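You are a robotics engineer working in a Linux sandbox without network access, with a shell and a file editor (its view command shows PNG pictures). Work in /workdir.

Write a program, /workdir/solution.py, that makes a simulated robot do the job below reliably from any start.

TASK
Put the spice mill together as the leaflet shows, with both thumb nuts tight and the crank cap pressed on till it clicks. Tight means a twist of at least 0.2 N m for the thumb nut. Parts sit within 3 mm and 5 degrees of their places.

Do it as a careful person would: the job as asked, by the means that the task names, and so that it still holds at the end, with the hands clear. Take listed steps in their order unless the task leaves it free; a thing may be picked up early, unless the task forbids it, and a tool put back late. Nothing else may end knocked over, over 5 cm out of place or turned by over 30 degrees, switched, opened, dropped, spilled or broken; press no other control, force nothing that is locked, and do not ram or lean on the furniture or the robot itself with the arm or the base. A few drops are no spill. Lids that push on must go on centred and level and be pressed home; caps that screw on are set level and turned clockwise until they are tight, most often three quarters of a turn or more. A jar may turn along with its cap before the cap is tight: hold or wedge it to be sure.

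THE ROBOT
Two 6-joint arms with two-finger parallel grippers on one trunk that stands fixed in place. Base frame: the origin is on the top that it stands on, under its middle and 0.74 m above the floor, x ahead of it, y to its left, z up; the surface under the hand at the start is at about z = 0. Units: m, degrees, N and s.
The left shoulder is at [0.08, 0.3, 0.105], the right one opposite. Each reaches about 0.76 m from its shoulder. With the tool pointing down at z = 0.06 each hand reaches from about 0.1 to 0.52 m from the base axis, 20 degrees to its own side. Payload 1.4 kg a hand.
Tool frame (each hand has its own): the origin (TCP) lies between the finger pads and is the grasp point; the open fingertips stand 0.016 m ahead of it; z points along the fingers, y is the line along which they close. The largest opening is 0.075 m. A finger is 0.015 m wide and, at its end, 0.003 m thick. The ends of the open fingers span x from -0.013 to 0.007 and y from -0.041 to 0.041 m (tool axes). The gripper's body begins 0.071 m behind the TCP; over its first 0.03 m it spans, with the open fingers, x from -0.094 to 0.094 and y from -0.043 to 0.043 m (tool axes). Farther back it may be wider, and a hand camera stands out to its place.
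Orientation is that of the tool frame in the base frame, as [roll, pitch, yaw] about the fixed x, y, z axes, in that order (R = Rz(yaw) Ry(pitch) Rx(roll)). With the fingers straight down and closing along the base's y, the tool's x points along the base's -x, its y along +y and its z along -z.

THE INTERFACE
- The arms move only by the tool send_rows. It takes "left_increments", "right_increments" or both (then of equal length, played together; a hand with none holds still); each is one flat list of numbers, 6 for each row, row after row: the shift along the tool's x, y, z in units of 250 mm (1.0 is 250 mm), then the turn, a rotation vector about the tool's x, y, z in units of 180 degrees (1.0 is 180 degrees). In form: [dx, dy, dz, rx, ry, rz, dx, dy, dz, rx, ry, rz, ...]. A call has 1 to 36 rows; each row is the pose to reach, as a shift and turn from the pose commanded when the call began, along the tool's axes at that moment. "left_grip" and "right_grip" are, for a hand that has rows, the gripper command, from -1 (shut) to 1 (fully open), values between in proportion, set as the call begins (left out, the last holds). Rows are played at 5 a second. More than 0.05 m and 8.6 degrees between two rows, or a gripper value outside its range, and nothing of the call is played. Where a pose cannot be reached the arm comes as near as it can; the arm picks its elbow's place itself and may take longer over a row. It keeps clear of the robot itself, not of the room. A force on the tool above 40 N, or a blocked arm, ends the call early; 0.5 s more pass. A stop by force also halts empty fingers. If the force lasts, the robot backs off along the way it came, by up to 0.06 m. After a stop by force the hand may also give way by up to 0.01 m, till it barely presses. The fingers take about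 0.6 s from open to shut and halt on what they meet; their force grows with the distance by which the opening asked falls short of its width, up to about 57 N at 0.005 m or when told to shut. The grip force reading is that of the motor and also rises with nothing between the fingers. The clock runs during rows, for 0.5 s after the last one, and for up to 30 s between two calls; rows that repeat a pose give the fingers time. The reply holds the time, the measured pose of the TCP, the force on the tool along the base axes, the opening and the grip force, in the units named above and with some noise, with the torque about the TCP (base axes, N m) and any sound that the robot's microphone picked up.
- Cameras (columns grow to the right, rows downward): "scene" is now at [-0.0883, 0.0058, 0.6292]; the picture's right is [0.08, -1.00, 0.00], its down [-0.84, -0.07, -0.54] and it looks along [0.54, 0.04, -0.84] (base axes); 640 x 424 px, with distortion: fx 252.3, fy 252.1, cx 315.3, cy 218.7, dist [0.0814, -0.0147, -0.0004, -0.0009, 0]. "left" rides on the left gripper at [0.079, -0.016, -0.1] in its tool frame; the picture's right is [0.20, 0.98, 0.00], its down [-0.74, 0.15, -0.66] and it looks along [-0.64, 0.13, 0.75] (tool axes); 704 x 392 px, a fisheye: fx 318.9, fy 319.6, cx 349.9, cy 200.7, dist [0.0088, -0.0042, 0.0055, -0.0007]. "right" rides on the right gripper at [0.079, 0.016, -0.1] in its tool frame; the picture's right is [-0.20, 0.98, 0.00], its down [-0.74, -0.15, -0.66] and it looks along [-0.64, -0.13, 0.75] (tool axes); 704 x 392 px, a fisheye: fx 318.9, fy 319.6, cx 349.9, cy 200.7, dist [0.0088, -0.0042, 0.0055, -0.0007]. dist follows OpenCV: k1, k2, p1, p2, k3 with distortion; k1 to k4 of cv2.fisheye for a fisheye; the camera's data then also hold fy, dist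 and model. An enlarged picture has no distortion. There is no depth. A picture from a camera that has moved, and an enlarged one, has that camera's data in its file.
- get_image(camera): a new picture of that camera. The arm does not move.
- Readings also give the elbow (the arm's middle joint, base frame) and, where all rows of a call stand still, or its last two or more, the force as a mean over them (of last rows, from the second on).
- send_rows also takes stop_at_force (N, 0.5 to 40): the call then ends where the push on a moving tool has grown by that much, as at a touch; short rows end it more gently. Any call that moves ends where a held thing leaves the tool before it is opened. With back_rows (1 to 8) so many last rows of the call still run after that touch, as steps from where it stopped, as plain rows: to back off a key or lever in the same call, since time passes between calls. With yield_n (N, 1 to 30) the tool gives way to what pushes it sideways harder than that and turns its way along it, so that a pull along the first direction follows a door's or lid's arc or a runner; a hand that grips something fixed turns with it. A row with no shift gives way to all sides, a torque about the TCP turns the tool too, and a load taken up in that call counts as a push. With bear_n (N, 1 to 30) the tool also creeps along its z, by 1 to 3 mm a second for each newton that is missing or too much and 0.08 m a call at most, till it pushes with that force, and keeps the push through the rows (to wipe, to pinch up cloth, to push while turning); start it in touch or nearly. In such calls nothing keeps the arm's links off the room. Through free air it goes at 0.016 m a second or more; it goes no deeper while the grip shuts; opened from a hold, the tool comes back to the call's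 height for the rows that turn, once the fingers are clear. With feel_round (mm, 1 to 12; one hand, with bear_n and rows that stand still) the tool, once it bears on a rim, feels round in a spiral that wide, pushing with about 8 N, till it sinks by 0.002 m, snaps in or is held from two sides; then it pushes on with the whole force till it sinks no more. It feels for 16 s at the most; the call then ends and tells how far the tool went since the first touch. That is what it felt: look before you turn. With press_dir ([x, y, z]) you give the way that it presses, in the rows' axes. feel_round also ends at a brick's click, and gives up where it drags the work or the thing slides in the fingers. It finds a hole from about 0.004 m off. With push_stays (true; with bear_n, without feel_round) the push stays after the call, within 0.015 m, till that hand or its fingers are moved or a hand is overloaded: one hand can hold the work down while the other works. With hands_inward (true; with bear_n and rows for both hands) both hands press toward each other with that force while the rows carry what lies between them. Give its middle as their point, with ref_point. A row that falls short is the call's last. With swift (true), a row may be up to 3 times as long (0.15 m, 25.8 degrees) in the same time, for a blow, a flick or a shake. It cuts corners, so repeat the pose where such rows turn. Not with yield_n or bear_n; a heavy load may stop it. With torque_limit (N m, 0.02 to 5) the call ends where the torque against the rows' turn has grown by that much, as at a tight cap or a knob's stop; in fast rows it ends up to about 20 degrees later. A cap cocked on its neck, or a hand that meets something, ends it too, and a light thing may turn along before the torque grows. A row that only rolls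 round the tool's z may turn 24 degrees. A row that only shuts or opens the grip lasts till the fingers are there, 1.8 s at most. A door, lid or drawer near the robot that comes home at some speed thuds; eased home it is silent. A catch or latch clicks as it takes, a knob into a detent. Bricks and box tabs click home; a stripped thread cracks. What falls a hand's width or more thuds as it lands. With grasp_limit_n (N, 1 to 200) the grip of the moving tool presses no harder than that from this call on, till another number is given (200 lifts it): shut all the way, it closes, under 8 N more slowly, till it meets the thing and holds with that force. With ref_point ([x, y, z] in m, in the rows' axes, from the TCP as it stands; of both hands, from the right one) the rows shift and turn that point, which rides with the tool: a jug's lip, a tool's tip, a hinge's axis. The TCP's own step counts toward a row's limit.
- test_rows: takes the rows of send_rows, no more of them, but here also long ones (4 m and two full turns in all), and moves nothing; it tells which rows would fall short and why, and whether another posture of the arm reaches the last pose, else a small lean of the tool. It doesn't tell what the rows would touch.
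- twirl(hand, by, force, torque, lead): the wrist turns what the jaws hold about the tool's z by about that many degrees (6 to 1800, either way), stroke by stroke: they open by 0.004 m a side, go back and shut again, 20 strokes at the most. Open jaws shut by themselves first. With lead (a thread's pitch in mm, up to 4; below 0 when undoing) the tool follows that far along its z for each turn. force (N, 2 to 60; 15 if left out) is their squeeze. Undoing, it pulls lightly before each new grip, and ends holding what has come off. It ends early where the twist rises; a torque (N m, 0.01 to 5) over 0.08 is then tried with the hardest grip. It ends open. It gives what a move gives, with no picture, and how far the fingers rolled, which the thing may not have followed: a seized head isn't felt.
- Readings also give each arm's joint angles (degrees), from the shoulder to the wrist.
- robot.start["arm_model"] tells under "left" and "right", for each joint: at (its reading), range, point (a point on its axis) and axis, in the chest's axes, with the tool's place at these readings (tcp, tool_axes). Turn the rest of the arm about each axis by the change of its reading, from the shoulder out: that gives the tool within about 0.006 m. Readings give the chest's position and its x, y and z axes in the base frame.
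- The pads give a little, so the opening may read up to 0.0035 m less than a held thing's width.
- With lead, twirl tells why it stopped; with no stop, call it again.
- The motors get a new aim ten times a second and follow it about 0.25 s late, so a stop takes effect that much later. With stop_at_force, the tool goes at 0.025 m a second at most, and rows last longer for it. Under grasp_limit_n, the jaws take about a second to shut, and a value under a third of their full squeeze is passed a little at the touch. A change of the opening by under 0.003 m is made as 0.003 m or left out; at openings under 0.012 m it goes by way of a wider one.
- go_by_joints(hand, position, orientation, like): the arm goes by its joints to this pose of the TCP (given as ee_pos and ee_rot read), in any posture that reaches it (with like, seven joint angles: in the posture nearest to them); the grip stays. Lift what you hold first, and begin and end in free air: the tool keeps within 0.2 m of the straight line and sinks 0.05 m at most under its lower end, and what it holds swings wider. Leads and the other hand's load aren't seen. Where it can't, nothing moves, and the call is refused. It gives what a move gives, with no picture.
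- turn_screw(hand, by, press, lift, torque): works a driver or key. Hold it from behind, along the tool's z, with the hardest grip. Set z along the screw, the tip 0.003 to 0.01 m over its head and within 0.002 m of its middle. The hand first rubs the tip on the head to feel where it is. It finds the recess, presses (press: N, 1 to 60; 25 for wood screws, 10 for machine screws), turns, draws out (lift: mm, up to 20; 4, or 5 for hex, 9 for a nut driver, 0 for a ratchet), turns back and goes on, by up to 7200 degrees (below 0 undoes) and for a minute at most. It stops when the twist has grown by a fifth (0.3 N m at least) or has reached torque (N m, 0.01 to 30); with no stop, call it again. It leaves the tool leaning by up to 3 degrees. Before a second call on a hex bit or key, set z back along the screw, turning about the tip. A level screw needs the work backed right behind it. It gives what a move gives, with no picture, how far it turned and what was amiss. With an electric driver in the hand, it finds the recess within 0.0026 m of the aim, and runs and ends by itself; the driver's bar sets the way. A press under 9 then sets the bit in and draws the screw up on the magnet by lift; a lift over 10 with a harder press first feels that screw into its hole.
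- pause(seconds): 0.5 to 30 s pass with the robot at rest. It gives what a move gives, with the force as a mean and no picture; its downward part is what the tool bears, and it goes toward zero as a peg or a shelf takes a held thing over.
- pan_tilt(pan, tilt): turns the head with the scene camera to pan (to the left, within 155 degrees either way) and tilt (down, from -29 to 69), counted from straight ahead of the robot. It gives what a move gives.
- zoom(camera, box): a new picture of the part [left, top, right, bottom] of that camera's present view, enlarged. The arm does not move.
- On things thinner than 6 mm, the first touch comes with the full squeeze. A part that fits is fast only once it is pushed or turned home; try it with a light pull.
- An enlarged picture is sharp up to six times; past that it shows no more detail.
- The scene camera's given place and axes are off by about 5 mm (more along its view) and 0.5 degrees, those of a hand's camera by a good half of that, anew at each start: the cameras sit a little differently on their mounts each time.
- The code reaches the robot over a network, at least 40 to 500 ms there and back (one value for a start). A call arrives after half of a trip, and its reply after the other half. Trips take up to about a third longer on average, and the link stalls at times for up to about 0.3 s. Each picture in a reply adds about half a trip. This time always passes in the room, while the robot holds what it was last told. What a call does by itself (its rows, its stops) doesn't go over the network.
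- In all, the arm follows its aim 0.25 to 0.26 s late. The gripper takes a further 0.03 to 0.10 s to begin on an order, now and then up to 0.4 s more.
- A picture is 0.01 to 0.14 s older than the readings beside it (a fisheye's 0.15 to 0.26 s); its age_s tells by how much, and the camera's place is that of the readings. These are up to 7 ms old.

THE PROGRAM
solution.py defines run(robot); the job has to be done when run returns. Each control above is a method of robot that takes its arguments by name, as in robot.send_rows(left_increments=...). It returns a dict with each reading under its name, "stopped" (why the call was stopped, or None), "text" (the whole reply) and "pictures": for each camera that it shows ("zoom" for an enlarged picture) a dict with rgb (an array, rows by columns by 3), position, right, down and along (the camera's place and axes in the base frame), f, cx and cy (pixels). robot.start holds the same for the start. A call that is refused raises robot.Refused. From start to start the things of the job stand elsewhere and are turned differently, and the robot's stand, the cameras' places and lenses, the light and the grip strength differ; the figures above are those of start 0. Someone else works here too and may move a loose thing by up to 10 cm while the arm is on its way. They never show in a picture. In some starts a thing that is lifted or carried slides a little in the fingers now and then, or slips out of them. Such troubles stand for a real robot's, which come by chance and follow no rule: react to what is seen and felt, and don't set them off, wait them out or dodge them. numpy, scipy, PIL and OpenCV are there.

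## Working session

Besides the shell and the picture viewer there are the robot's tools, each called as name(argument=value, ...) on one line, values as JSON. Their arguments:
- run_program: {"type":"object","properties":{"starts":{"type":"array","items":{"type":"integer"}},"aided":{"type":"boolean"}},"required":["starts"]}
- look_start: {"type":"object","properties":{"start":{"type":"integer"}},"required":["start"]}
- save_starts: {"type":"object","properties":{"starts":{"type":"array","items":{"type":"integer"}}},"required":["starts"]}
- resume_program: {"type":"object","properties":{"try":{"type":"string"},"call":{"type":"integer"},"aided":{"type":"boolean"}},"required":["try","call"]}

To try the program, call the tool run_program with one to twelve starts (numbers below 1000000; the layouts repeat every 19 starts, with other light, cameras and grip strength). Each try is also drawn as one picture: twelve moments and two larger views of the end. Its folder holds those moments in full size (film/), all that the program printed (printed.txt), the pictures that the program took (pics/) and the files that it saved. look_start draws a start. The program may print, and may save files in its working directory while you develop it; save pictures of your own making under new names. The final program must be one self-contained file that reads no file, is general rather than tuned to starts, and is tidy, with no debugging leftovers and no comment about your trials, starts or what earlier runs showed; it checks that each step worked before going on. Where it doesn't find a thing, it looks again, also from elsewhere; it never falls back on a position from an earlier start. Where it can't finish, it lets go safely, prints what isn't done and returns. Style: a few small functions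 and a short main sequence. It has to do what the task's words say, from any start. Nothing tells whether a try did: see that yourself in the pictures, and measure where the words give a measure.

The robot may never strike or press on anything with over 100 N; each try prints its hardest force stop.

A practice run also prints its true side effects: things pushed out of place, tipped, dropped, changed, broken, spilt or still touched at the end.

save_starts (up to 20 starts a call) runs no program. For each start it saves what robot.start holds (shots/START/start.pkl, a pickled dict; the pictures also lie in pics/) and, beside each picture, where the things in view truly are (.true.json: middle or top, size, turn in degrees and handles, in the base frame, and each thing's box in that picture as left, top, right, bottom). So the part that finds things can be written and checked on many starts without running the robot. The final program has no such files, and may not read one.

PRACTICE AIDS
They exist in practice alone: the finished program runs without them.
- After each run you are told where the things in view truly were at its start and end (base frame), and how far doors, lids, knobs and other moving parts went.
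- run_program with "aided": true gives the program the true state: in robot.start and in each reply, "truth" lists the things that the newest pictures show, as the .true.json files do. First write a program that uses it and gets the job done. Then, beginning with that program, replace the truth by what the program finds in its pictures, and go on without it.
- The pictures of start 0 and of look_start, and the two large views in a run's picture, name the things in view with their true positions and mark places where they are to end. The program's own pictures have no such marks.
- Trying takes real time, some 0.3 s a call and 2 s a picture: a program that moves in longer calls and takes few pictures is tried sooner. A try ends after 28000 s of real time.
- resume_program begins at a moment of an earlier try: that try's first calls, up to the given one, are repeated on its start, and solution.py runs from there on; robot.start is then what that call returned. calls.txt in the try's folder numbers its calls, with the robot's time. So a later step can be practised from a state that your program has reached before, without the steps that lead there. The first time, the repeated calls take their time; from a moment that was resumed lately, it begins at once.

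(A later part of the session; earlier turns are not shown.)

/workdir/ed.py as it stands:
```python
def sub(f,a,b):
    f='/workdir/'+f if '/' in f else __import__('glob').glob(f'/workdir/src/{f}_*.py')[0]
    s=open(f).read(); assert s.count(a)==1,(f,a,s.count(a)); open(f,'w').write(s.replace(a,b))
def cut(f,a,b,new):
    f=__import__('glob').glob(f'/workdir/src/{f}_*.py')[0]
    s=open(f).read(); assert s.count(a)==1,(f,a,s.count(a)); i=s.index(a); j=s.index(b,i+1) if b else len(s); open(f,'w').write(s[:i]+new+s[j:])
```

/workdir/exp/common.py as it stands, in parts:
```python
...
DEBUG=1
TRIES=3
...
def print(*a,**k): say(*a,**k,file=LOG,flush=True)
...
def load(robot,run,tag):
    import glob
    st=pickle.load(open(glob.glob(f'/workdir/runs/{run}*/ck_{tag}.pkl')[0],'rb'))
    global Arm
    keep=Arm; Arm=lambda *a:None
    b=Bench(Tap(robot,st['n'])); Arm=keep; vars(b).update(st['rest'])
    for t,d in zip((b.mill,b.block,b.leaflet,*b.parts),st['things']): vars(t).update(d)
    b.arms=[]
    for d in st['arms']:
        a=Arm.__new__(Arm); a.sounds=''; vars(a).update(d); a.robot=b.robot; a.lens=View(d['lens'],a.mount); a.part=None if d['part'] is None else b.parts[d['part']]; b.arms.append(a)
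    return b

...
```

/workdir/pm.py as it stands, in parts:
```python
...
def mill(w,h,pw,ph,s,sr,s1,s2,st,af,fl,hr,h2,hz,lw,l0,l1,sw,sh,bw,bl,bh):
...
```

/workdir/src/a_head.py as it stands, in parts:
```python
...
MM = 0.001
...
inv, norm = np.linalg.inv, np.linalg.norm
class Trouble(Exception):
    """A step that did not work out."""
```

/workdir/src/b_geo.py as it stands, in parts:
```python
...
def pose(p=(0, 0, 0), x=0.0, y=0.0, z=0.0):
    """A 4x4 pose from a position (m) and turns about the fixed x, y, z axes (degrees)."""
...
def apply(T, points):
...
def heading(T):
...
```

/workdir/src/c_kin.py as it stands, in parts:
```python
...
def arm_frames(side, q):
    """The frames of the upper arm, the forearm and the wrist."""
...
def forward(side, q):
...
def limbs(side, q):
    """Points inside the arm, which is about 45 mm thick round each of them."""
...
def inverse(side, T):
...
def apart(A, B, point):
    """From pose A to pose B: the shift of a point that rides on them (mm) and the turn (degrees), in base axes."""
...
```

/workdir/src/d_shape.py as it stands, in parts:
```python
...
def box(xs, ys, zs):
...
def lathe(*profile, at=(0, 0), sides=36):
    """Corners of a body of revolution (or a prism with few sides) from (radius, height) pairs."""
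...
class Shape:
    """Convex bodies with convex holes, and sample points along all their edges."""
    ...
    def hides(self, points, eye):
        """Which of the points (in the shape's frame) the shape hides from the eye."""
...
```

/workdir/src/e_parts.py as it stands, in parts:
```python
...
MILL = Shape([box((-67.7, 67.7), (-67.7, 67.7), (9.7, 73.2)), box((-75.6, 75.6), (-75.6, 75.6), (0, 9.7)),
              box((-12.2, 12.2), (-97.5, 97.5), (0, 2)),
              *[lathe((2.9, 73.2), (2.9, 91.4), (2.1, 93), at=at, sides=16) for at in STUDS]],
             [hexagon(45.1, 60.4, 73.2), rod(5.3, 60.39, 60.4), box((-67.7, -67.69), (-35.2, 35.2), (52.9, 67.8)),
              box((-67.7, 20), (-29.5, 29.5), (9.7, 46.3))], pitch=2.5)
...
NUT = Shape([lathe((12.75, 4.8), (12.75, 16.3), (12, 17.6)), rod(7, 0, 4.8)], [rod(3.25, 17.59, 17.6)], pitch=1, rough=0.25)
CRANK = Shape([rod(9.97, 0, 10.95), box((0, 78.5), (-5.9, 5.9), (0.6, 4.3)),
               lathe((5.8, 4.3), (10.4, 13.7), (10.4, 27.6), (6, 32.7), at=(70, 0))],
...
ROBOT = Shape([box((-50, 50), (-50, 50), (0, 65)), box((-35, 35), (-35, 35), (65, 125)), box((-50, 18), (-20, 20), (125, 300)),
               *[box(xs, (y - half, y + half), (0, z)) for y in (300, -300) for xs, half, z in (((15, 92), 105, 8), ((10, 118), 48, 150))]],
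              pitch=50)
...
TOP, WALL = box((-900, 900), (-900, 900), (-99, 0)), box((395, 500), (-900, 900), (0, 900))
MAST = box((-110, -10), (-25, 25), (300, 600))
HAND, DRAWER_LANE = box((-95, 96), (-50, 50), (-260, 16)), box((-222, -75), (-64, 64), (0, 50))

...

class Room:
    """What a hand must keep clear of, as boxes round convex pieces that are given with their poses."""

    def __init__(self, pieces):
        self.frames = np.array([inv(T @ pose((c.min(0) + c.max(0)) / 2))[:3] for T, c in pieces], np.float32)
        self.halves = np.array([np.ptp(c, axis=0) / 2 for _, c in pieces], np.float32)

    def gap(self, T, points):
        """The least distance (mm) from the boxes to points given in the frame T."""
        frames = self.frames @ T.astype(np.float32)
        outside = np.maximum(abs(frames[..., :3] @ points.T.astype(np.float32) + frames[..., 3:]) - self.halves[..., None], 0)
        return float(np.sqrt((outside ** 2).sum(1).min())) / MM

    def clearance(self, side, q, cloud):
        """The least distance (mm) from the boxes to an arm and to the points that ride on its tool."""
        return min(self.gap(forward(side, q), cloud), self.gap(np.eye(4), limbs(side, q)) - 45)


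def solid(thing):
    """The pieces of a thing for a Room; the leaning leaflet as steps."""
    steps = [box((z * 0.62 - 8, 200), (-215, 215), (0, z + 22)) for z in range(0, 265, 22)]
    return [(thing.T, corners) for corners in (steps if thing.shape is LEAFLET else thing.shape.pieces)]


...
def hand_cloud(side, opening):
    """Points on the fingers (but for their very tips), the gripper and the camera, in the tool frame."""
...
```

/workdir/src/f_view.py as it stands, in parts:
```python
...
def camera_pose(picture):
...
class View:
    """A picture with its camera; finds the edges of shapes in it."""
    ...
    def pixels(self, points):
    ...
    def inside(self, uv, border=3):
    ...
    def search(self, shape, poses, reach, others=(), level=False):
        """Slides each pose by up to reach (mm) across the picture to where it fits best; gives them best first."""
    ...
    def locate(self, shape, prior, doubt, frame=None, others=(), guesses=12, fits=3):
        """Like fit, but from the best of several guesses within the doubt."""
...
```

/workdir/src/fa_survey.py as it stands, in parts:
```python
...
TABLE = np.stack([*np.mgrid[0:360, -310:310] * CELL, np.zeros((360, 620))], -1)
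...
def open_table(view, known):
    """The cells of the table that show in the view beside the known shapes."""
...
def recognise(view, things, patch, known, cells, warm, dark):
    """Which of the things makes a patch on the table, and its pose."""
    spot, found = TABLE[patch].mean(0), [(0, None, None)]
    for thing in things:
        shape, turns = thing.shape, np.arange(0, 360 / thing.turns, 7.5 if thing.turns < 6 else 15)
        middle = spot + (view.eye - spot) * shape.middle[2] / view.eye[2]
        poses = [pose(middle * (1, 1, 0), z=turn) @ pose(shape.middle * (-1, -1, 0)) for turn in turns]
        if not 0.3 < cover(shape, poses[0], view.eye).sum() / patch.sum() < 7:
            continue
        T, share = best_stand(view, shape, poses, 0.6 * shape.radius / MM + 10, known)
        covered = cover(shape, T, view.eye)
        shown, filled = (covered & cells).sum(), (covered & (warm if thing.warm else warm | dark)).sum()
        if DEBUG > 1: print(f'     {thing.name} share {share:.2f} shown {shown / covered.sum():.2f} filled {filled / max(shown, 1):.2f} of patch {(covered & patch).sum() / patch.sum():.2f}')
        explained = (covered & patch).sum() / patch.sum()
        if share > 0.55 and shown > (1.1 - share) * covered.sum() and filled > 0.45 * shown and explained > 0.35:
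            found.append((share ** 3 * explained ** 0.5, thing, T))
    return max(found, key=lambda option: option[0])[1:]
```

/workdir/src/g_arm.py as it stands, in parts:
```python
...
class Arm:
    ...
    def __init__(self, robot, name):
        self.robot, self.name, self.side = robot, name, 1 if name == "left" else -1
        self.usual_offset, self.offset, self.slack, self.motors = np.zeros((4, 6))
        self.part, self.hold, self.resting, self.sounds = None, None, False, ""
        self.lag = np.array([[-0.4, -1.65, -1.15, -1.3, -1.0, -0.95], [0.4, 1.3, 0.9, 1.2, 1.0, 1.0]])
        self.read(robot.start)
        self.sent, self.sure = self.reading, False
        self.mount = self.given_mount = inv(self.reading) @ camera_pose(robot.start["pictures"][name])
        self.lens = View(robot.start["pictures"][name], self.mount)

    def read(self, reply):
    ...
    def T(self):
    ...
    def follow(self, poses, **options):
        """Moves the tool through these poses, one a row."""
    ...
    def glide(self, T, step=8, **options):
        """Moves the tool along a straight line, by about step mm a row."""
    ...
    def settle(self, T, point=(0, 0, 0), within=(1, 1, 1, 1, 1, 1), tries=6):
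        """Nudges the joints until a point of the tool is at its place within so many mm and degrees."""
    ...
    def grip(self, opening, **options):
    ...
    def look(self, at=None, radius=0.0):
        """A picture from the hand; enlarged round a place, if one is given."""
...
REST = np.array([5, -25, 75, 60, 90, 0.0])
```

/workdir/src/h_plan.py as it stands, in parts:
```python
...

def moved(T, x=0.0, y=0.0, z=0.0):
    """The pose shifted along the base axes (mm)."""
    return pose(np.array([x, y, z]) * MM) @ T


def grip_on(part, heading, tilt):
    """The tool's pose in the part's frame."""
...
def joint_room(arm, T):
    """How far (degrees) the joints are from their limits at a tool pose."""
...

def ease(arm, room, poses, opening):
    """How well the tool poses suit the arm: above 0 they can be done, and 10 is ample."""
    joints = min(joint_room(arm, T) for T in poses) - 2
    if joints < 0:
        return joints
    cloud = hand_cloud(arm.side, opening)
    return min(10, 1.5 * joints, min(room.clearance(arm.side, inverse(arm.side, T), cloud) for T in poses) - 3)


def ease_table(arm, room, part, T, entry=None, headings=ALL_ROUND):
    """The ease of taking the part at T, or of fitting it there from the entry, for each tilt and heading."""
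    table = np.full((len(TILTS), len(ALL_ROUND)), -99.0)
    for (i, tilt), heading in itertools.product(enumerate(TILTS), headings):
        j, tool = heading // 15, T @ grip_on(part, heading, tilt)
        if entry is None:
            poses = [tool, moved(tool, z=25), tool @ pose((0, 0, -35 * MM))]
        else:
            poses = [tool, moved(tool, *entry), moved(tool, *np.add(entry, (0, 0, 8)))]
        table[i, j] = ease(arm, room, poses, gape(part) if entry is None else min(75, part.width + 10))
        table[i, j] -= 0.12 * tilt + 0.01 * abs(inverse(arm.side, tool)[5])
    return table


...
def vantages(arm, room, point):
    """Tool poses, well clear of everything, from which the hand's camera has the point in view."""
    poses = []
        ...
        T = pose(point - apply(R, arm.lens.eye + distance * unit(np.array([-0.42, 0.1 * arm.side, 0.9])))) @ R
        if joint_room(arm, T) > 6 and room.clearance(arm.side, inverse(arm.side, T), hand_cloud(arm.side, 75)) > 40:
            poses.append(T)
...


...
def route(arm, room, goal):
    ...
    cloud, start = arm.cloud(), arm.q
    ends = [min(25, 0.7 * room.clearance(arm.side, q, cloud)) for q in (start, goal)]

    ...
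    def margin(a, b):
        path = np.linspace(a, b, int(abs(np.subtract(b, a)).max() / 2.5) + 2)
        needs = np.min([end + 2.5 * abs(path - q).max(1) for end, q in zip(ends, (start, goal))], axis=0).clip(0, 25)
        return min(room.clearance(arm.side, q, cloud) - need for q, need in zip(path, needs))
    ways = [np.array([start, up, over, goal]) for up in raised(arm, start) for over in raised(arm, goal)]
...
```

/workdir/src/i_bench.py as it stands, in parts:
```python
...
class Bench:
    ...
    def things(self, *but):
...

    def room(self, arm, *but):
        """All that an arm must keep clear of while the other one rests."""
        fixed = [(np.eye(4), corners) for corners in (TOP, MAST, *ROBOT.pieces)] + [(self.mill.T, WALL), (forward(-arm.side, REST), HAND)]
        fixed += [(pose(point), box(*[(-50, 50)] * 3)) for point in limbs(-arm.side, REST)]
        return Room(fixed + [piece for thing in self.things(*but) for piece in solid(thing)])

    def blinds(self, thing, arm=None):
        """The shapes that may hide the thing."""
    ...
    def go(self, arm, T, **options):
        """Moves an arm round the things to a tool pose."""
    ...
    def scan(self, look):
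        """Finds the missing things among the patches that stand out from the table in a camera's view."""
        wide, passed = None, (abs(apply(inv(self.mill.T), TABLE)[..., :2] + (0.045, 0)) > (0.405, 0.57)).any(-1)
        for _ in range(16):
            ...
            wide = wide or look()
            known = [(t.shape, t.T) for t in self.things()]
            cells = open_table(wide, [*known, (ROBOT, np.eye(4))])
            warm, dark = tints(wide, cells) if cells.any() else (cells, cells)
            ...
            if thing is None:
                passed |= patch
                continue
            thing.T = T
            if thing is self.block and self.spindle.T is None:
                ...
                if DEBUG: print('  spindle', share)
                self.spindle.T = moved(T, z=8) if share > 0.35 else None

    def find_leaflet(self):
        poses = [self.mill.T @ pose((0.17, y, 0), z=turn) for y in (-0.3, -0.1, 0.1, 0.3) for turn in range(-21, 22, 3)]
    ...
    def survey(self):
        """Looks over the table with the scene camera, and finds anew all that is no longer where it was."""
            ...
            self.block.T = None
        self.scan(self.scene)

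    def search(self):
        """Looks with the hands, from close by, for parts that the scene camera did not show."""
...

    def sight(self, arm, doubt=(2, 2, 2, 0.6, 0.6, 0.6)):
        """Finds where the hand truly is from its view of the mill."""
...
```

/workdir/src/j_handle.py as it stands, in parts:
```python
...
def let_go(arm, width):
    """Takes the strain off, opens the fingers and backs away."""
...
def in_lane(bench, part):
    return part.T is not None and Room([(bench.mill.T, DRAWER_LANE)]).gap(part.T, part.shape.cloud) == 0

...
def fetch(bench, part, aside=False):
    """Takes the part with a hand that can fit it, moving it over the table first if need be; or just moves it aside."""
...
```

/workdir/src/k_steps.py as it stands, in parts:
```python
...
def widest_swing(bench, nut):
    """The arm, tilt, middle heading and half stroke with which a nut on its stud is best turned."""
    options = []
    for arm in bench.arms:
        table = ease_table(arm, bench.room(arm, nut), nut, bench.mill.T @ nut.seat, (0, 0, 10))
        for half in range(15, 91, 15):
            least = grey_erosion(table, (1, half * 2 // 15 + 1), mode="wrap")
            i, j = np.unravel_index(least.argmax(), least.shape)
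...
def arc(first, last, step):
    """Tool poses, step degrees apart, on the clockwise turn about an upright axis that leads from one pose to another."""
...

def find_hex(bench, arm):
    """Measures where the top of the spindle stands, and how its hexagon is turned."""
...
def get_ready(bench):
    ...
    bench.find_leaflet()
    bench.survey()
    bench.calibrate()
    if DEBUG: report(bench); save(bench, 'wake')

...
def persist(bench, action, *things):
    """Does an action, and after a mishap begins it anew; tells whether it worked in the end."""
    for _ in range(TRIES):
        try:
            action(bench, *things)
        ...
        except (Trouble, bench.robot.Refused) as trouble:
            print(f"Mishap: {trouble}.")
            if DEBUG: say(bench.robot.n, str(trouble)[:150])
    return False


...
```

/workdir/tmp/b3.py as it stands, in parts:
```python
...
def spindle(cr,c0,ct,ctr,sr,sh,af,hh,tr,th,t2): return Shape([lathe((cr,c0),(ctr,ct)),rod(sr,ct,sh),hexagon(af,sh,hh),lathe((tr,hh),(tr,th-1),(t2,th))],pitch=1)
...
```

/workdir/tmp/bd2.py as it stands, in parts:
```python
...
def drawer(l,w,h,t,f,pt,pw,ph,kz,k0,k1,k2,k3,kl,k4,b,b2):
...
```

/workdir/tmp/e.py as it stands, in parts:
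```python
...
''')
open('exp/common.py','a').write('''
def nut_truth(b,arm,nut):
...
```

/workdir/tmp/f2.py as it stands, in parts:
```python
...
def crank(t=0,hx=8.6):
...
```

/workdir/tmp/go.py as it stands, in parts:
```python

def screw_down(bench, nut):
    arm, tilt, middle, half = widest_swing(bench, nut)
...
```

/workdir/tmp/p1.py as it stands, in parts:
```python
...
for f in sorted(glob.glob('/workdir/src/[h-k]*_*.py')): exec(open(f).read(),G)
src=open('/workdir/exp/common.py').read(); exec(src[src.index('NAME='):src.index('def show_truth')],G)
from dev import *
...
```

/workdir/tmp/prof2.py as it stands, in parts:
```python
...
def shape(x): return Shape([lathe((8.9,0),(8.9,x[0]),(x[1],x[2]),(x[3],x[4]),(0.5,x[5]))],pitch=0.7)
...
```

```bash
cd /workdir && python3 - <<'EOF'
from ed import *
cut('e','class Room:','def solid(thing)','''class Room:
    """Boxes round convex pieces that are given with their poses."""

    def __init__(self, pieces):
        self.frames = np.array([inv(T @ pose((c.min(0) + c.max(0)) / 2))[:3] for T, c in pieces], np.float32)
        self.halves = np.array([np.ptp(c, axis=0) / 2 for _, c in pieces], np.float32)

    def gap(self, T, points):
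        """The least distance (mm) from the boxes to points given in the frame T; below 0 for points inside."""
        frames = self.frames @ T.astype(np.float32)
        beyond = abs(frames[..., :3] @ points.T.astype(np.float32) + frames[..., 3:]) - self.halves[..., None]
        return float(np.sqrt((np.maximum(beyond, 0) ** 2).sum(1).min()) or beyond.max(1).min()) / MM

    def clearance(self, side, q, cloud):
        """The least distance (mm) from the boxes to an arm and to the points that ride on its tool."""
        return min(self.gap(forward(side, q), cloud), self.gap(np.eye(4), limbs(side, q)) - 45)


''')
sub('e','''HAND, DRAWER_LANE =''','''UPPER_ARM, LIMB = box((-32, 32), (-32, 32), (0, 264)), box(*[(-50, 50)] * 3)
HAND, DRAWER_LANE =''')
sub('e','((10, 118), 48, 150)','((5, 124), 54, 150)')
sub('h','''def moved(T''','''class Space:
    """What an arm must keep clear of while the other one rests. The robot guards its own body by its readings."""

    def __init__(self, arm, pieces):
        body = [(np.eye(4), c) for c in (MAST, *ROBOT.pieces)] + [(pose(p), LIMB) for p in limbs(-arm.side, REST)]
        body.append((forward(-arm.side, REST), HAND))
        self.arm, self.room, self.body, self.upper_arm = arm, Room(body + pieces), Room(body), Room([(np.eye(4), UPPER_ARM)])

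    def clearance(self, q, cloud):
        side, reading = self.arm.side, q - self.arm.usual_offset
        return min(self.room.clearance(side, q, cloud), self.body.clearance(side, reading, cloud) - 4,
                   self.upper_arm.gap(inv(arm_frames(side, q)[0]) @ forward(side, reading), cloud))


def moved(T''')
cut('h','def ease(arm','def ease_table','''def ease(arm, room, poses, opening):
    """How well the tool poses suit the arm: above 0 they can be done, and 10 is ample. Postures of a mishap count less."""
    joints = min(joint_room(arm, T) for T in poses) - 2
    if joints < 0:
        return joints - 5
    postures = [inverse(arm.side, T) for T in poses]
    gap = min(room.clearance(q, hand_cloud(arm.side, opening)) for q in postures)
    return min(10, 1.5 * joints, gap - 3) - sum(5 * np.exp(-(norm(postures[0] - q) / 30) ** 2) for q in arm.mishaps)


''')
sub('h','room.clearance(arm.side, inverse(arm.side, T), hand_cloud(arm.side, 75))','room.clearance(inverse(arm.side, T), hand_cloud(arm.side, 75))')
sub('h','''    ends = [min(25, 0.7 * room.clearance(arm.side, q, cloud)) for q in (start, goal)]''','''    ends = [min(25, 0.7 * gap, gap) for gap in (room.clearance(start, cloud), room.clearance(goal, cloud))]''')
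sub('h','''axis=0).clip(0, 25)
        return min(room.clearance(arm.side, q, cloud) - need''','''axis=0).clip(None, 25)
        return min(room.clearance(q, cloud) - need''')
cut('i','    def room(self','    def blinds','''    def room(self, arm, *but):
        return Space(arm, [(np.eye(4), TOP), (self.mill.T, WALL)] + [piece for thing in self.things(*but) for piece in solid(thing)])

''')
sub('j','.gap(part.T, part.shape.cloud) == 0','.gap(part.T, part.shape.cloud) < 0')
sub('g','''self.part, self.hold, self.resting, self.sounds = None, None, False, ""''','''self.part, self.hold, self.resting, self.sounds, self.mishaps = None, None, False, "", []''')
sub('exp/common.py',"a.sounds='';","a.sounds=''; a.mishaps=[];")
sub('k','''            print(f"Mishap: {trouble}.")
''','''            print(f"Mishap: {trouble}.")
            for arm in bench.arms:
                arm.mishaps.append(arm.q)
''')
sub('k','''    for _ in range(TRIES):
        try:''','''    for arm in bench.arms:
        arm.mishaps.clear()
    for _ in range(TRIES):
        try:''')
cut('k','def screw_down','def find_hex','''def ribs(bench, arm, nut):
    """The phase (complex) of the ribs on the side of a nut that faces the camera, at several heights."""
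    view = arm.look(apply(nut.T, NUT.middle), 0.02)
    nut.T, share = view.locate(NUT, nut.T, (2, 2, 3, 0, 0, 0), others=bench.blinds(nut), guesses=1)
    if DEBUG: print(f'    ribs {share:.2f}', apart(bench.mill.T @ nut.seat, nut.T, (0, 0, 0))[:3], round(arm.opening, 1), end='')
    if share < 0.5 or abs(arm.opening - 25) > 2.5:
        raise Trouble("the thumb nut is not in the fingers")
    a = np.arctan2(*(view.eye - nut.T[:3, 3])[1::-1]) + np.linspace(-1, 1, 150)
    rings = MM * np.array([np.c_[r * np.cos(a), r * np.sin(a), z + 0 * a] for r, z in RIB_RINGS])
    colours = cv2.remap(view.rgb, view.pixels(nut.T[:3, 3] + rings).astype(np.float32), None, cv2.INTER_LINEAR)
    return np.gradient(np.log(colours.sum(2) + 20.0), axis=1) * np.hanning(len(a)) @ np.exp(1j * RIBS * a)


def is_tight(bench, arm, nut):
    """Whether the nut stands still while the hand, with its hardest grip, twists it twice by half a rib."""
    before = ribs(bench, arm, nut)
    for _ in range(2):
        axis = pose(nut.T[:3, 3])
        arm.follow([axis @ pose(z=-share * 180 / RIBS) @ inv(axis) @ arm.T for share in (0.5, 1)])
        after = ribs(bench, arm, nut)
        if DEBUG: print(' turned', round(np.angle(after @ before.conj(), deg=True) / RIBS, 1), round(abs(after @ before.conj()) / norm(after) / norm(before), 2))
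        if abs(np.angle(after @ before.conj(), deg=True)) / RIBS > 2:
            return False
        before = after
    return True


def screw_down(bench, nut):
    """Runs a nut down its stud, stroke by stroke, until it is tight; gives the arm that did it."""
    arm, tilt, middle, half = widest_swing(bench, nut)
    seat = bench.mill.T @ nut.seat
    first, last = (seat @ grip_on(nut, middle + turn, tilt) @ pose((-MM, 0, 0)) for turn in (half, -half))
    nut.T = moved(seat, z=4)
    bench.go(arm, moved(last, z=30), opening=42)
    bench.sight(arm)
    arm.glide(last, step=4)
    bench.sight(arm)
    readings = inverse(arm.side, last) - arm.offset
    arm.follow(arc(first, last, 7)[::-1])
    bench.sight(arm)
    path = arc(first, moved(forward(arm.side, readings + arm.offset), z=-0.5), 20 - 0.3 * tilt)
    for _ in range(1800 // half):
        arm.settle(path[0], (0, 0, 0.01), (1.8, 1.8, 1.5, 2, 2, 6), tries=2)
        arm.grip(0, grasp_limit_n=200)
        if is_tight(bench, arm, nut):
            let_go(arm, nut.width)
            return arm
        arm.follow(path[1:], swift=True)
        arm.grip(40)
        arm.follow(path[::-1], swift=True)
    raise Trouble("the thumb nut does not get tight")


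''')
sub('e','''CRANK = Shape(''','''RIBS, RIB_RINGS = 24, [(12.75, 11), (12.75, 14), (12.6, 16.3), (12.3, 17), (11.5, 17.6), (10.5, 17.6)]
CRANK = Shape(''')
EOF
grep -n "room.clearance\|Room(" src/*.py | cut -c1-160; grep -v "^   " runs/042_start4/log.txt | cut -c1-170 | tail -45; ls runs/042_start4 runs/042_start4/pics | head -100 | tr '\n' ' '
```

```text
src/h_plan.py:12:        self.arm, self.room, self.body, self.upper_arm = arm, Room(body + pieces), Room(body), Room([(np.eye(4), UPPER_ARM)])
src/h_plan.py:16:        return min(self.room.clearance(side, q, cloud), self.body.clearance(side, reading, cloud) - 4,
src/h_plan.py:47:    gap = min(room.clearance(q, hand_cloud(arm.side, opening)) for q in postures)
src/h_plan.py:79:        if joint_room(arm, T) > 6 and room.clearance(inverse(arm.side, T), hand_cloud(arm.side, 75)) > 40:
src/h_plan.py:98:    ends = [min(25, 0.7 * gap, gap) for gap in (room.clearance(start, cloud), room.clearance(goal, cloud))]
src/h_plan.py:104:        return min(room.clearance(q, cloud) - need for q, need in zip(path, needs))
src/j_handle.py:78:    others = Room([piece for thing in bench.things(part) for piece in solid(thing)] + [(np.eye(4), c) for c in ROBOT.pieces]
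src/j_handle.py:114:    return part.T is not None and Room([(bench.mill.T, DRAWER_LANE)]).gap(part.T, part.shape.cloud) < 0
  spot crank 0.91 [ 0.43  2.01  0.    0.25  0.12 -0.04] #26
  BIAS grasp crank 0.91 along 0.44 of 113 [ 0.06  0.   -0.48] in tool [ 30.52 -19.55   1.92]
  hold crank 17.2 53.8N 0.91 [ 0.54 -0.07  0.7   0.09 -0.05  2.54] [ 33.41 -16.31   1.6 ] #27
route margin -3.6778129637241364
  hold crank 16.9 54.2N 0.85 [ 0.97  0.14  0.03  0.38  0.71 -1.48] [ 33.96 -17.04   1.11] #28
plan drawer 0.0 left 0 180 
  spot drawer 0.20 [ 1.15 13.01 -1.73  0.04  0.08  1.86] #29
Mishap: the drawer is not where it was.
  check block shown 0.96 share 0.90
  check ring burr shown 1.00 share 0.81
  check hopper shown 1.00 share 0.83
  check thumb nut shown 1.00 share 0.74
  check thumb nut shown 0.90 share 0.72
  check crank shown 1.00 share 0.85
  check crank cap shown 0.99 share 0.97
  patch [0.2  0.32] 376 None #30
  patch [ 0.1  -0.59] 23 None #31
  patch [ 0.41 -0.01] 719 None #32
  patch [0.46 0.17] 55 None #33
  patch [ 0.05 -0.19] 35 None #34
  patch [0.06 0.01] 30 None #35
  patch [ 0.09 -0.19] 30 None #36
  patch [ 0.41 -0.03] 458 None #37
  patch [0.23 0.02] 94 None #38
  patch [ 0.64 -0.13] 21 None #39
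  patch [0.16 0.31] 1454 None #40
  patch [0.43 0.05] 57 None #41
  patch [0.37 0.07] 31 None #42
  patch [0.29 0.07] 21 None #43
  patch [0.26 0.06] 18 None #44
  patch [0.32 0.51] 193 None #45
  patch [0.39 0.51] 70 None #46
  patch [0.17 0.35] 587 None #47
  patch [0.52 0.51] 149 None #48
  patch [0.43 0.29] 53 None #49
Mishap: the drawer is not to be found.
Not fitted: drawer, ring burr, spindle, hopper, thumb nut, thumb nut, crank, crank cap.
TRUTH mill drawer [-147.59  330.99   20.  ] -56.0 0 [0.0, 0.039]
TRUTH ring burr [133.78 159.87  13.  ] 158.0 0 [0.0, 0.026]
TRUTH burr spindle [ 19.25 275.37  63.  ] -126.0 0 [0.008, 0.118]
TRUTH brass hopper [ 109.69 -213.7    32.  ] -36.0 0 [0.0, 0.063]
TRUTH mill crank [  17.57 -310.73   16.  ] -151.0 0 [0.0, 0.033]
TRUTH thumb nut [145.5   54.59   9.  ] 178.0 0 [0.0, 0.018]
TRUTH thumb nut [ -93.36 -260.32    9.  ] -41.0 0 [0.0, 0.018]
TRUTH crank cap [160.73 296.32   9.  ] 76.0 0 [0.0, 0.018]
runs/042_start4: calls.txt ck_wake.pkl d001_patch.jpg d002_patch.jpg d003_patch.jpg d004_patch.jpg d005_patch.jpg d006_patch.jpg d007_patch.jpg d008_patch.jpg d009_sight.jpg d010_sight.jpg d011_sight.jpg d012_sight.jpg d013_sight.jpg d014_sight.jpg d015_sight.jpg d016_sight.jpg d017_sight.jpg d018_sight.jpg d019_sight.jpg d020_sight.jpg d021_sight.jpg d022_sight.jpg d023_sight.jpg d024_sight.jpg d025_spot.jpg d026_spot.jpg d027_hold.jpg d028_hold.jpg d029_spot.jpg d030_patch.jpg d031_patch.jpg d032_patch.jpg d033_patch.jpg d034_patch.jpg d035_patch.jpg d036_patch.jpg d037_patch.jpg d038_patch.jpg d039_patch.jpg d040_patch.jpg d041_patch.jpg d042_patch.jpg d043_patch.jpg d044_patch.jpg d045_patch.jpg d046_patch.jpg d047_patch.jpg d048_patch.jpg d049_patch.jpg film film.png lag.txt log.txt pics printed.txt solution.py  runs/042_start4/pics: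 000_left.json 000_left.png 000_right.json 000_right.png 000_scene.json 000_scene.png 004_zoom.json 004_zoom.png 009_zoom.json 009_zoom.png 012_scene.json 012_scene.png 013_zoom.json 013_zoom.png 014_scene.json 014_scene.png 015_scene.json 015_scene.png 016_scene.json 016_scene.png 017_zoom.json 017_zoom.png 018_zoom.json 018_zoom.png 019_zoom.json 019_zoom.png 020_zoom.json 020_zoom.png 022_zoom.json 022_zoom.png 023_zoom.json 023_zoom.png 024_zoom.json 024_zoom.png 025_zoom.json 025_zoom.png 028_left.json 028_left.png 029_zoom.json 
```

```bash
cd /workdir && rm -f tmp/a.png; R=runs/042_start4; S=$(ls $R/pics/*_scene.png | tail -2 | head -1); python3 mont.py tmp/a.png 3 480 $S $R/d030_patch.jpg $R/d040_patch.jpg $R/d047_patch.jpg $R/d029_spot.jpg $R/d002_patch.jpg; grep -n "drawer" $R/log.txt | head -5 | cut -c1-200
```

```text
6:  patch [0.21 0.22] 1697 drawer #2
34:   drawer [151.38 197.2   -0.  ] 27 [-13.81  -5.43  -0.     0.     0.     1.9 ]
44:  check drawer shown 1.00 share 0.72
56:  check drawer shown 1.00 share 0.72
71:plan drawer 0.0 left 0 180 
```

View /workdir/tmp/a.png

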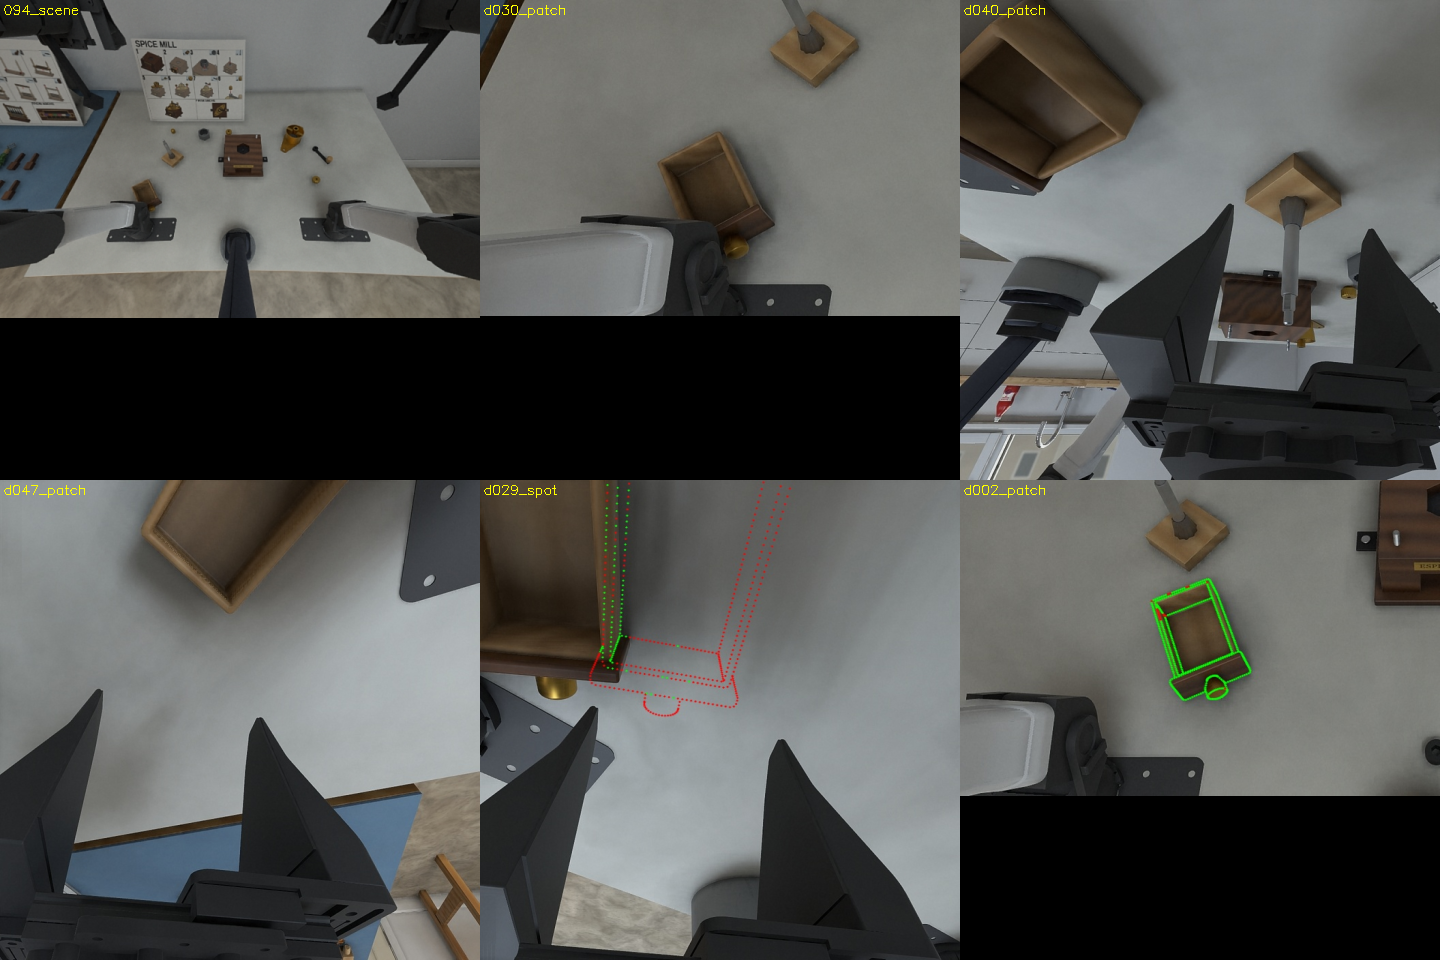

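```bash
cd /workdir && cat tmp/prof.py tmp/s2.py; ls runs/042_start4/pics | grep json | sed -n 40,60p | tr '\n' ' '
```

```text
import sys; sys.path.insert(0,'/workdir')
from dev import *
from PIL import Image
from scipy.optimize import minimize
def pics(run):
    fs=sorted(glob.glob(f'runs/{run}*/pics/*.json'),key=lambda f:int(f.split('/')[-1].split('_')[0]))
    return [f for f in fs if 'true' not in f]
def load(f):
    d=json.load(open(f)); d['rgb']=np.array(Image.open(f[:-5]+'.png').convert('RGB')); return d
if __name__=='__main__':
  for run in ('038','040'):
    for f in pics(run):
        d=json.load(open(f))
        if d.get('f',0)>1500: print(f.split('/')[-1],round(d['f']),np.round(d['position'],3),np.round(d['along'],2),end=' | ')
    print()
import sys; sys.path.insert(0,'/workdir'); sys.path.insert(0,'/workdir/tmp')
from s1 import *
import dev
G=vars(dev)
for f in sorted(glob.glob('/workdir/src/[h-k]*_*.py')): exec(open(f).read(),G)
G['DEBUG']=int(sys.argv[1]); G['snap']=lambda *a:''
class R:
    def __init__(s,i): s.start=pickle.load(open(f'/workdir/shots/{i}/start.pkl','rb'))
    def pan_tilt(s,**k): pass
for i in map(int,sys.argv[2:]) if len(sys.argv)>2 else range(19):
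    t0=time.time(); b=G['Bench'](R(i)); F=Fake(i); b.scene=F; b.rest=lambda *a:0; b.find_mill(); b.find_leaflet(); b.survey(); out=[]
    for p in b.parts+[b.block]:
        if p.T is None: out.append(p.name+' MISSING'); continue
        c=apply(p.T,p.shape.middle); d,t=min(((norm(c[:2]-t['centre'][:2]),t) for t in F.truth.values()),key=lambda x:x[0]+.003*(p.name.split()[0] not in x[1]['name']))
        dy=(heading(p.T)-t['yaw']-90*(p.name in('drawer','ring burr'))+180/p.turns)%(360/p.turns)-180/p.turns
        if (p.name.split()[0] not in t['name'] and p.name!='block') or d>.02 or (abs(dy)>4 and p.turns<24): out.append(f"{p.name}->{t['name']} {d*1000:.0f} {dy:.0f}")
    print(i,F.n,round(time.time()-t0,1),b.leaflet.T is not None,out)
    pickle.dump([(t.T) for t in (b.mill,b.block,b.leaflet,*b.parts)]+[F.truth],open(f'/workdir/tmp/lay{i}.pkl','wb'))
077_zoom.json 080_zoom.json 089_zoom.json 093_scene.json 094_scene.json 095_zoom.json 096_zoom.json 098_left.json 099_zoom.json 102_left.json 103_zoom.json 104_zoom.json 105_zoom.json 106_zoom.json 110_right.json 111_zoom.json 114_left.json 115_zoom.json 116_zoom.json 119_left.json 120_zoom.json 
```

```bash
cd /workdir && cat > tmp/off.py <<'EOF'
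import sys,os,glob,json,pickle
import numpy as np
from PIL import Image
os.makedirs('/workdir/tmp/off',exist_ok=True); os.chdir('/workdir/tmp/off')
for f in sorted(glob.glob('/workdir/src/[a-z]*_*.py'))+['/workdir/exp/common.py']: exec(compile(open(f).read(),f,'exec'))
print=say
def pic(run,name):
    f=glob.glob(f'/workdir/runs/{run}*/pics/{name}*.json')[0]; f=f.replace('.true','')
    d=json.load(open(f)); d['rgb']=np.array(Image.open(f[:-5]+'.png').convert('RGB')); return d
class NoRobot:
    start={}; Refused=Exception
def bench_of(run,tag): return load(NoRobot(),run,tag)
EOF
cat > tmp/t1.py <<'EOF'
exec(open('/workdir/tmp/off.py').read())
DEBUG=2
b=bench_of('042_start4','wake'); b.drawer.T=None
def look(at=None,r=0):
    p=pic('042_start4','094' if at is None else '095'); return View(p,b.scene_fix@camera_pose(p))
b.scan(look); print(b.drawer.T)
EOF
python3 tmp/t1.py | head -8
```

```text
     drawer share 0.00 shown 0.84 filled 0.00 of patch 0.37
  patch [ 0.35 -0.33] 461 None #1
  patch [0.21 0.33] 142 None #2
  patch [ 0.1  -0.59] 23 None #3
None
```

```bash
cd /workdir && python3 - <<'EOF'
from ed import *
sub('e','((5, 124), 54, 150)','((10, 118), 48, 150)')
sub('h','''        body = [(np.eye(4), c) for c in (MAST, *ROBOT.pieces)] + [(pose(p), LIMB) for p in limbs(-arm.side, REST)]
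        body.append((forward(-arm.side, REST), HAND))
''','''        body = [(np.eye(4), c) for c in (MAST, *ROBOT.pieces)] + [(pose(p), LIMB) for p in limbs(-arm.side, REST)]
        body += [(forward(-arm.side, REST), HAND), (pose((0, 0.3, 0)), SHOULDER), (pose((0, -0.3, 0)), SHOULDER)]
''')
sub('e','UPPER_ARM, LIMB = box(','SHOULDER, UPPER_ARM, LIMB = box((5, 124), (-54, 54), (0, 150)), box(')
sub('i','''            known = [(t.shape, t.T) for t in self.things()]
            cells = open_table(wide, [*known, (ROBOT, np.eye(4))])''','''            known = [(t.shape, t.T) for t in self.things()] + [(ROBOT, np.eye(4))]
            cells = open_table(wide, known)''')
EOF
cat > tmp/t1.py <<'EOF'
exec(open('/workdir/tmp/off.py').read())
DEBUG=2
b=bench_of('042_start4','wake'); b.drawer.T=None; b.crank.T=b.mill.T@pose((0.0176,-0.3107,0),z=-151-heading(b.mill.T))@pose((-0.0355,0,0))
def look(at=None,r=0):
    p=pic('042_start4','094' if at is None else '095'); return View(p,b.scene_fix@camera_pose(p))
b.scan(look); print(b.drawer.T)
EOF
python3 tmp/t1.py | head -8
```

```text
     drawer share 0.68 shown 0.27 filled 0.63 of patch 1.00
  patch [0.2  0.32] 376 None #1
  patch [ 0.1  -0.59] 23 None #2
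None
```

```bash
cd /workdir && python3 - <<'EOF'
from ed import *
sub('fa','shown > (1.1 - share) * covered.sum() and','shown > min(400, (1.1 - share) * covered.sum()) and')
sub('i','''        """Finds the missing things among the patches that stand out from the table in a camera's view."""
        wide, passed = None, (abs''','''        """Finds the missing things among the patches that stand out in a camera's view; gives the places of the others."""
        wide, unknown = None, []
        passed = (abs''')
sub('i','''                passed |= patch
                continue''','''                passed |= patch
                unknown.append(TABLE[patch].mean(0))
                continue''')
sub('i','''                self.spindle.T = moved(T, z=8) if share > 0.35 else None
''','''                self.spindle.T = moved(T, z=8) if share > 0.35 else None
        return unknown
''')
sub('i','''        self.scan(self.scene)
''','''        return self.scan(self.scene)
''')
cut('i','    def search(self)','    def sight(','''    def search(self, leads):
        """Looks with the hands, from close by, for parts that the scene camera did not show: at the leads, then round the mill."""
        usual = [(0.13, 0), (0.12, 0.16), (0.12, -0.16), (-0.16, 0), (0, 0.3), (0, -0.3), (-0.1, 0.42), (-0.1, -0.42)]
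        for point in (*leads[:2], *[apply(self.mill.T, (x, y, 0)) for x, y in usual]):
            if all(part.T is not None for part in self.parts):
                return
            ring = apply(inv(self.mill.T), point) + lathe((45, 10), sides=12)
            options = [(sum(MILL.hides(ring, apply(inv(self.mill.T) @ T, arm.lens.eye))) + 20 * norm(T[:3, 3] - point), arm, T)
                       for arm in self.arms for T in vantages(arm, self.room(arm), point)]
            if options:
                _, arm, T = min(options, key=lambda option: option[0])
                self.go(arm, T, opening=75)
                self.scan(arm.look)

''')
sub('k','''    bench.survey()
    bench.search()
''','''    bench.search(bench.survey())
''')
EOF
python3 tmp/t1.py | head -8; cat > tmp/t2.py <<'EOF'
exec(open('/workdir/tmp/off.py').read())
import time
b=bench_of('042_start4','wake'); b.crank.T=b.mill.T@pose((0.0176,-0.3107,0),z=-151-heading(b.mill.T))@pose((-0.0355,0,0))
def look(at=None,r=0):
    p=pic('042_start4','094' if at is None else '095'); return View(p,b.scene_fix@camera_pose(p))
def take(b,arm,part,grip): arm.part=part
def set_down(b,arm,T): arm.part.T=T; arm.part=None
T0=b.drawer.T
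t=time.time(); fetch(b,b.drawer); print(time.time()-t)
for a in b.arms: a.part=None
b.drawer.T=None; b.scan(look)
t=time.time(); fetch(b,b.drawer); print(time.time()-t)
EOF
python3 tmp/t2.py
```

```text
     drawer share 0.68 shown 0.27 filled 0.63 of patch 1.00
  patch [0.2  0.32] 376 drawer #1
[[ 0.8  -0.6   0.    0.12]
 [ 0.6   0.8  -0.    0.28]
 [-0.    0.    1.   -0.  ]
 [ 0.    0.    0.    1.  ]]
plan drawer -5.0 left 0 180 
relay -4.0 left 0 [0.16 0.13] 29.999999999999996
4.59063982963562
  patch [0.2  0.32] 376 drawer #1
plan drawer -8.5 left 0 0 
relay -5.9 left 0 [0.15 0.15] 0.0
plan drawer 6.3 right 0 180 
4.98710560798645
```

```bash
cd /workdir && python3 - <<'EOF'
from ed import *
sub('h','''    if joints < 0:
        return joints - 5
''','''    if joints < -5:
        return 1.5 * joints
''')
EOF
(python3 tmp/p1.py 0 1 2 3 4 5 6 7 8 9 > tmp/p1a.txt &  python3 tmp/p1.py 10 11 12 13 14 15 16 17 18 > tmp/p1b.txt; wait); cat tmp/p1a.txt tmp/p1b.txt | awk '/^==/{printf "\n%s %s:",$2,$3; next} /^time/{printf " [%ss]",$2; next} /^plan/{n=NF; if($n=="aside")n--; s=$(n-3); if(s<4) printf " %s%s %s %s/%s/%s |",$2,($NF=="aside"?"(aside)":""),s,$(n-2),$(n-1),$n; next} /^relay/{printf " RELAY %s %s |",$2,$3; next} /swing/{gsub(/[(),]/,""); if($5<45) printf " swing %s |",$5; next} {printf " %s |",$0}'
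```

```text
layout 0: drawer -13.7 left/40/0 | RELAY -5.3 right | drawer -5.6 left/8/0 | RELAY -4.6 left | hopper 0.8 left/48/-15 | crank -1.3 left/8/30 | RELAY 4.2 left | crank 3.8 left/16/30 | crank 2.6 left/24/-15 | [31s]
layout 1: crank 2.6 right/16/150 | [8s]
layout 2: drawer -6.4 right/8/0 | RELAY -2.6 right | hopper 3.8 right/24/-90 | crank 2.1 right/16/150 | [13s]
layout 3: drawer -1.4 right/0/180 | RELAY 8.1 left | hopper 3.8 right/24/-105 | crank 2.1 right/24/150 | crank 3.5 left/16/75 | [13s]
layout 4: crank(aside) -8.1 left/40/-30 | RELAY -0.1 right | drawer -5.7 left/0/180 | RELAY -4.7 left | crank 2.6 right/16/150 | [24s]
layout 5: RELAY 10.0 right | drawer 1.2 left/0/180 | hopper 2.8 right/32/-90 | swing 30 | crank -8.5 right/40/-150 | RELAY 4.2 right | crank 3.8 left/16/30 | [28s]
layout 6: drawer -0.5 right/8/180 | RELAY 7.2 right | hopper 2.8 right/32/-105 | swing 30 | crank 1.9 right/24/150 | crank -3.7 left/24/-30 | RELAY -2.9 left | [21s]
layout 7: drawer -0.6 left/16/0 | RELAY 0.4 left | hopper 3.9 left/24/-120 | crank 2.3 left/16/150 | [11s]
layout 8: crank(aside) -32.3 right/0/150 | RELAY 5.4 right | hopper 3.8 right/24/-105 | crank 2.9 right/16/150 | crank 2.5 right/24/165 | [16s]
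layout 9: drawer -1.7 left/8/0 | RELAY 4.4 left | hopper 2.5 left/32/-165 | crank 1.2 left/8/30 | [14s]
layout 10: RELAY 6.1 right | drawer -9.3 left/24/180 | RELAY -7.3 left | drawer -8.3 right/24/180 | RELAY -7.3 right | hopper 3.9 right/24/-90 | crank -7.1 left/8/30 | RELAY -2.8 left | crank 3.7 left/16/30 | [34s]
layout 11: RELAY 9.6 right | thumb 0.3 right/0/0 | crank -5.5 right/16/150 | RELAY 3.3 right | crank 2.8 left/24/30 | [26s]
layout 12: RELAY 9.4 left | drawer -5.0 left/0/180 | RELAY 6.9 left | hopper 3.1 right/32/-90 | crank -12.6 right/24/-150 | RELAY 2.7 right | crank 2.2 left/24/30 | crank 2.1 right/32/90 | [34s]
layout 13: RELAY 9.6 left | crank 2.6 right/16/150 | [15s]
layout 14: hopper 3.9 right/24/-105 | crank 2.5 right/16/150 | [8s]
layout 15: RELAY 8.9 right | crank 2.6 right/16/150 | [14s]
layout 16: RELAY 8.9 left | hopper 3.8 right/24/-105 | crank -6.6 right/8/150 | RELAY 2.4 right | crank 2.2 left/24/30 | [27s]
layout 17: RELAY 8.2 right | crank(aside) 3.0 left/16/30 | RELAY 6.0 right | drawer -13.0 left/40/0 | RELAY -11.6 left | TROUBLE no hand can take the drawer | thumb -0.3 left/32/60 | RELAY 3.3 left | crank 3.8 left/16/30 | crank -3.5 left/8/45 | RELAY 2.9 left | [44s]
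layout 18: drawer -7.5 left/8/0 | RELAY 0.3 left | crank 2.6 right/16/150 | [13s]
```

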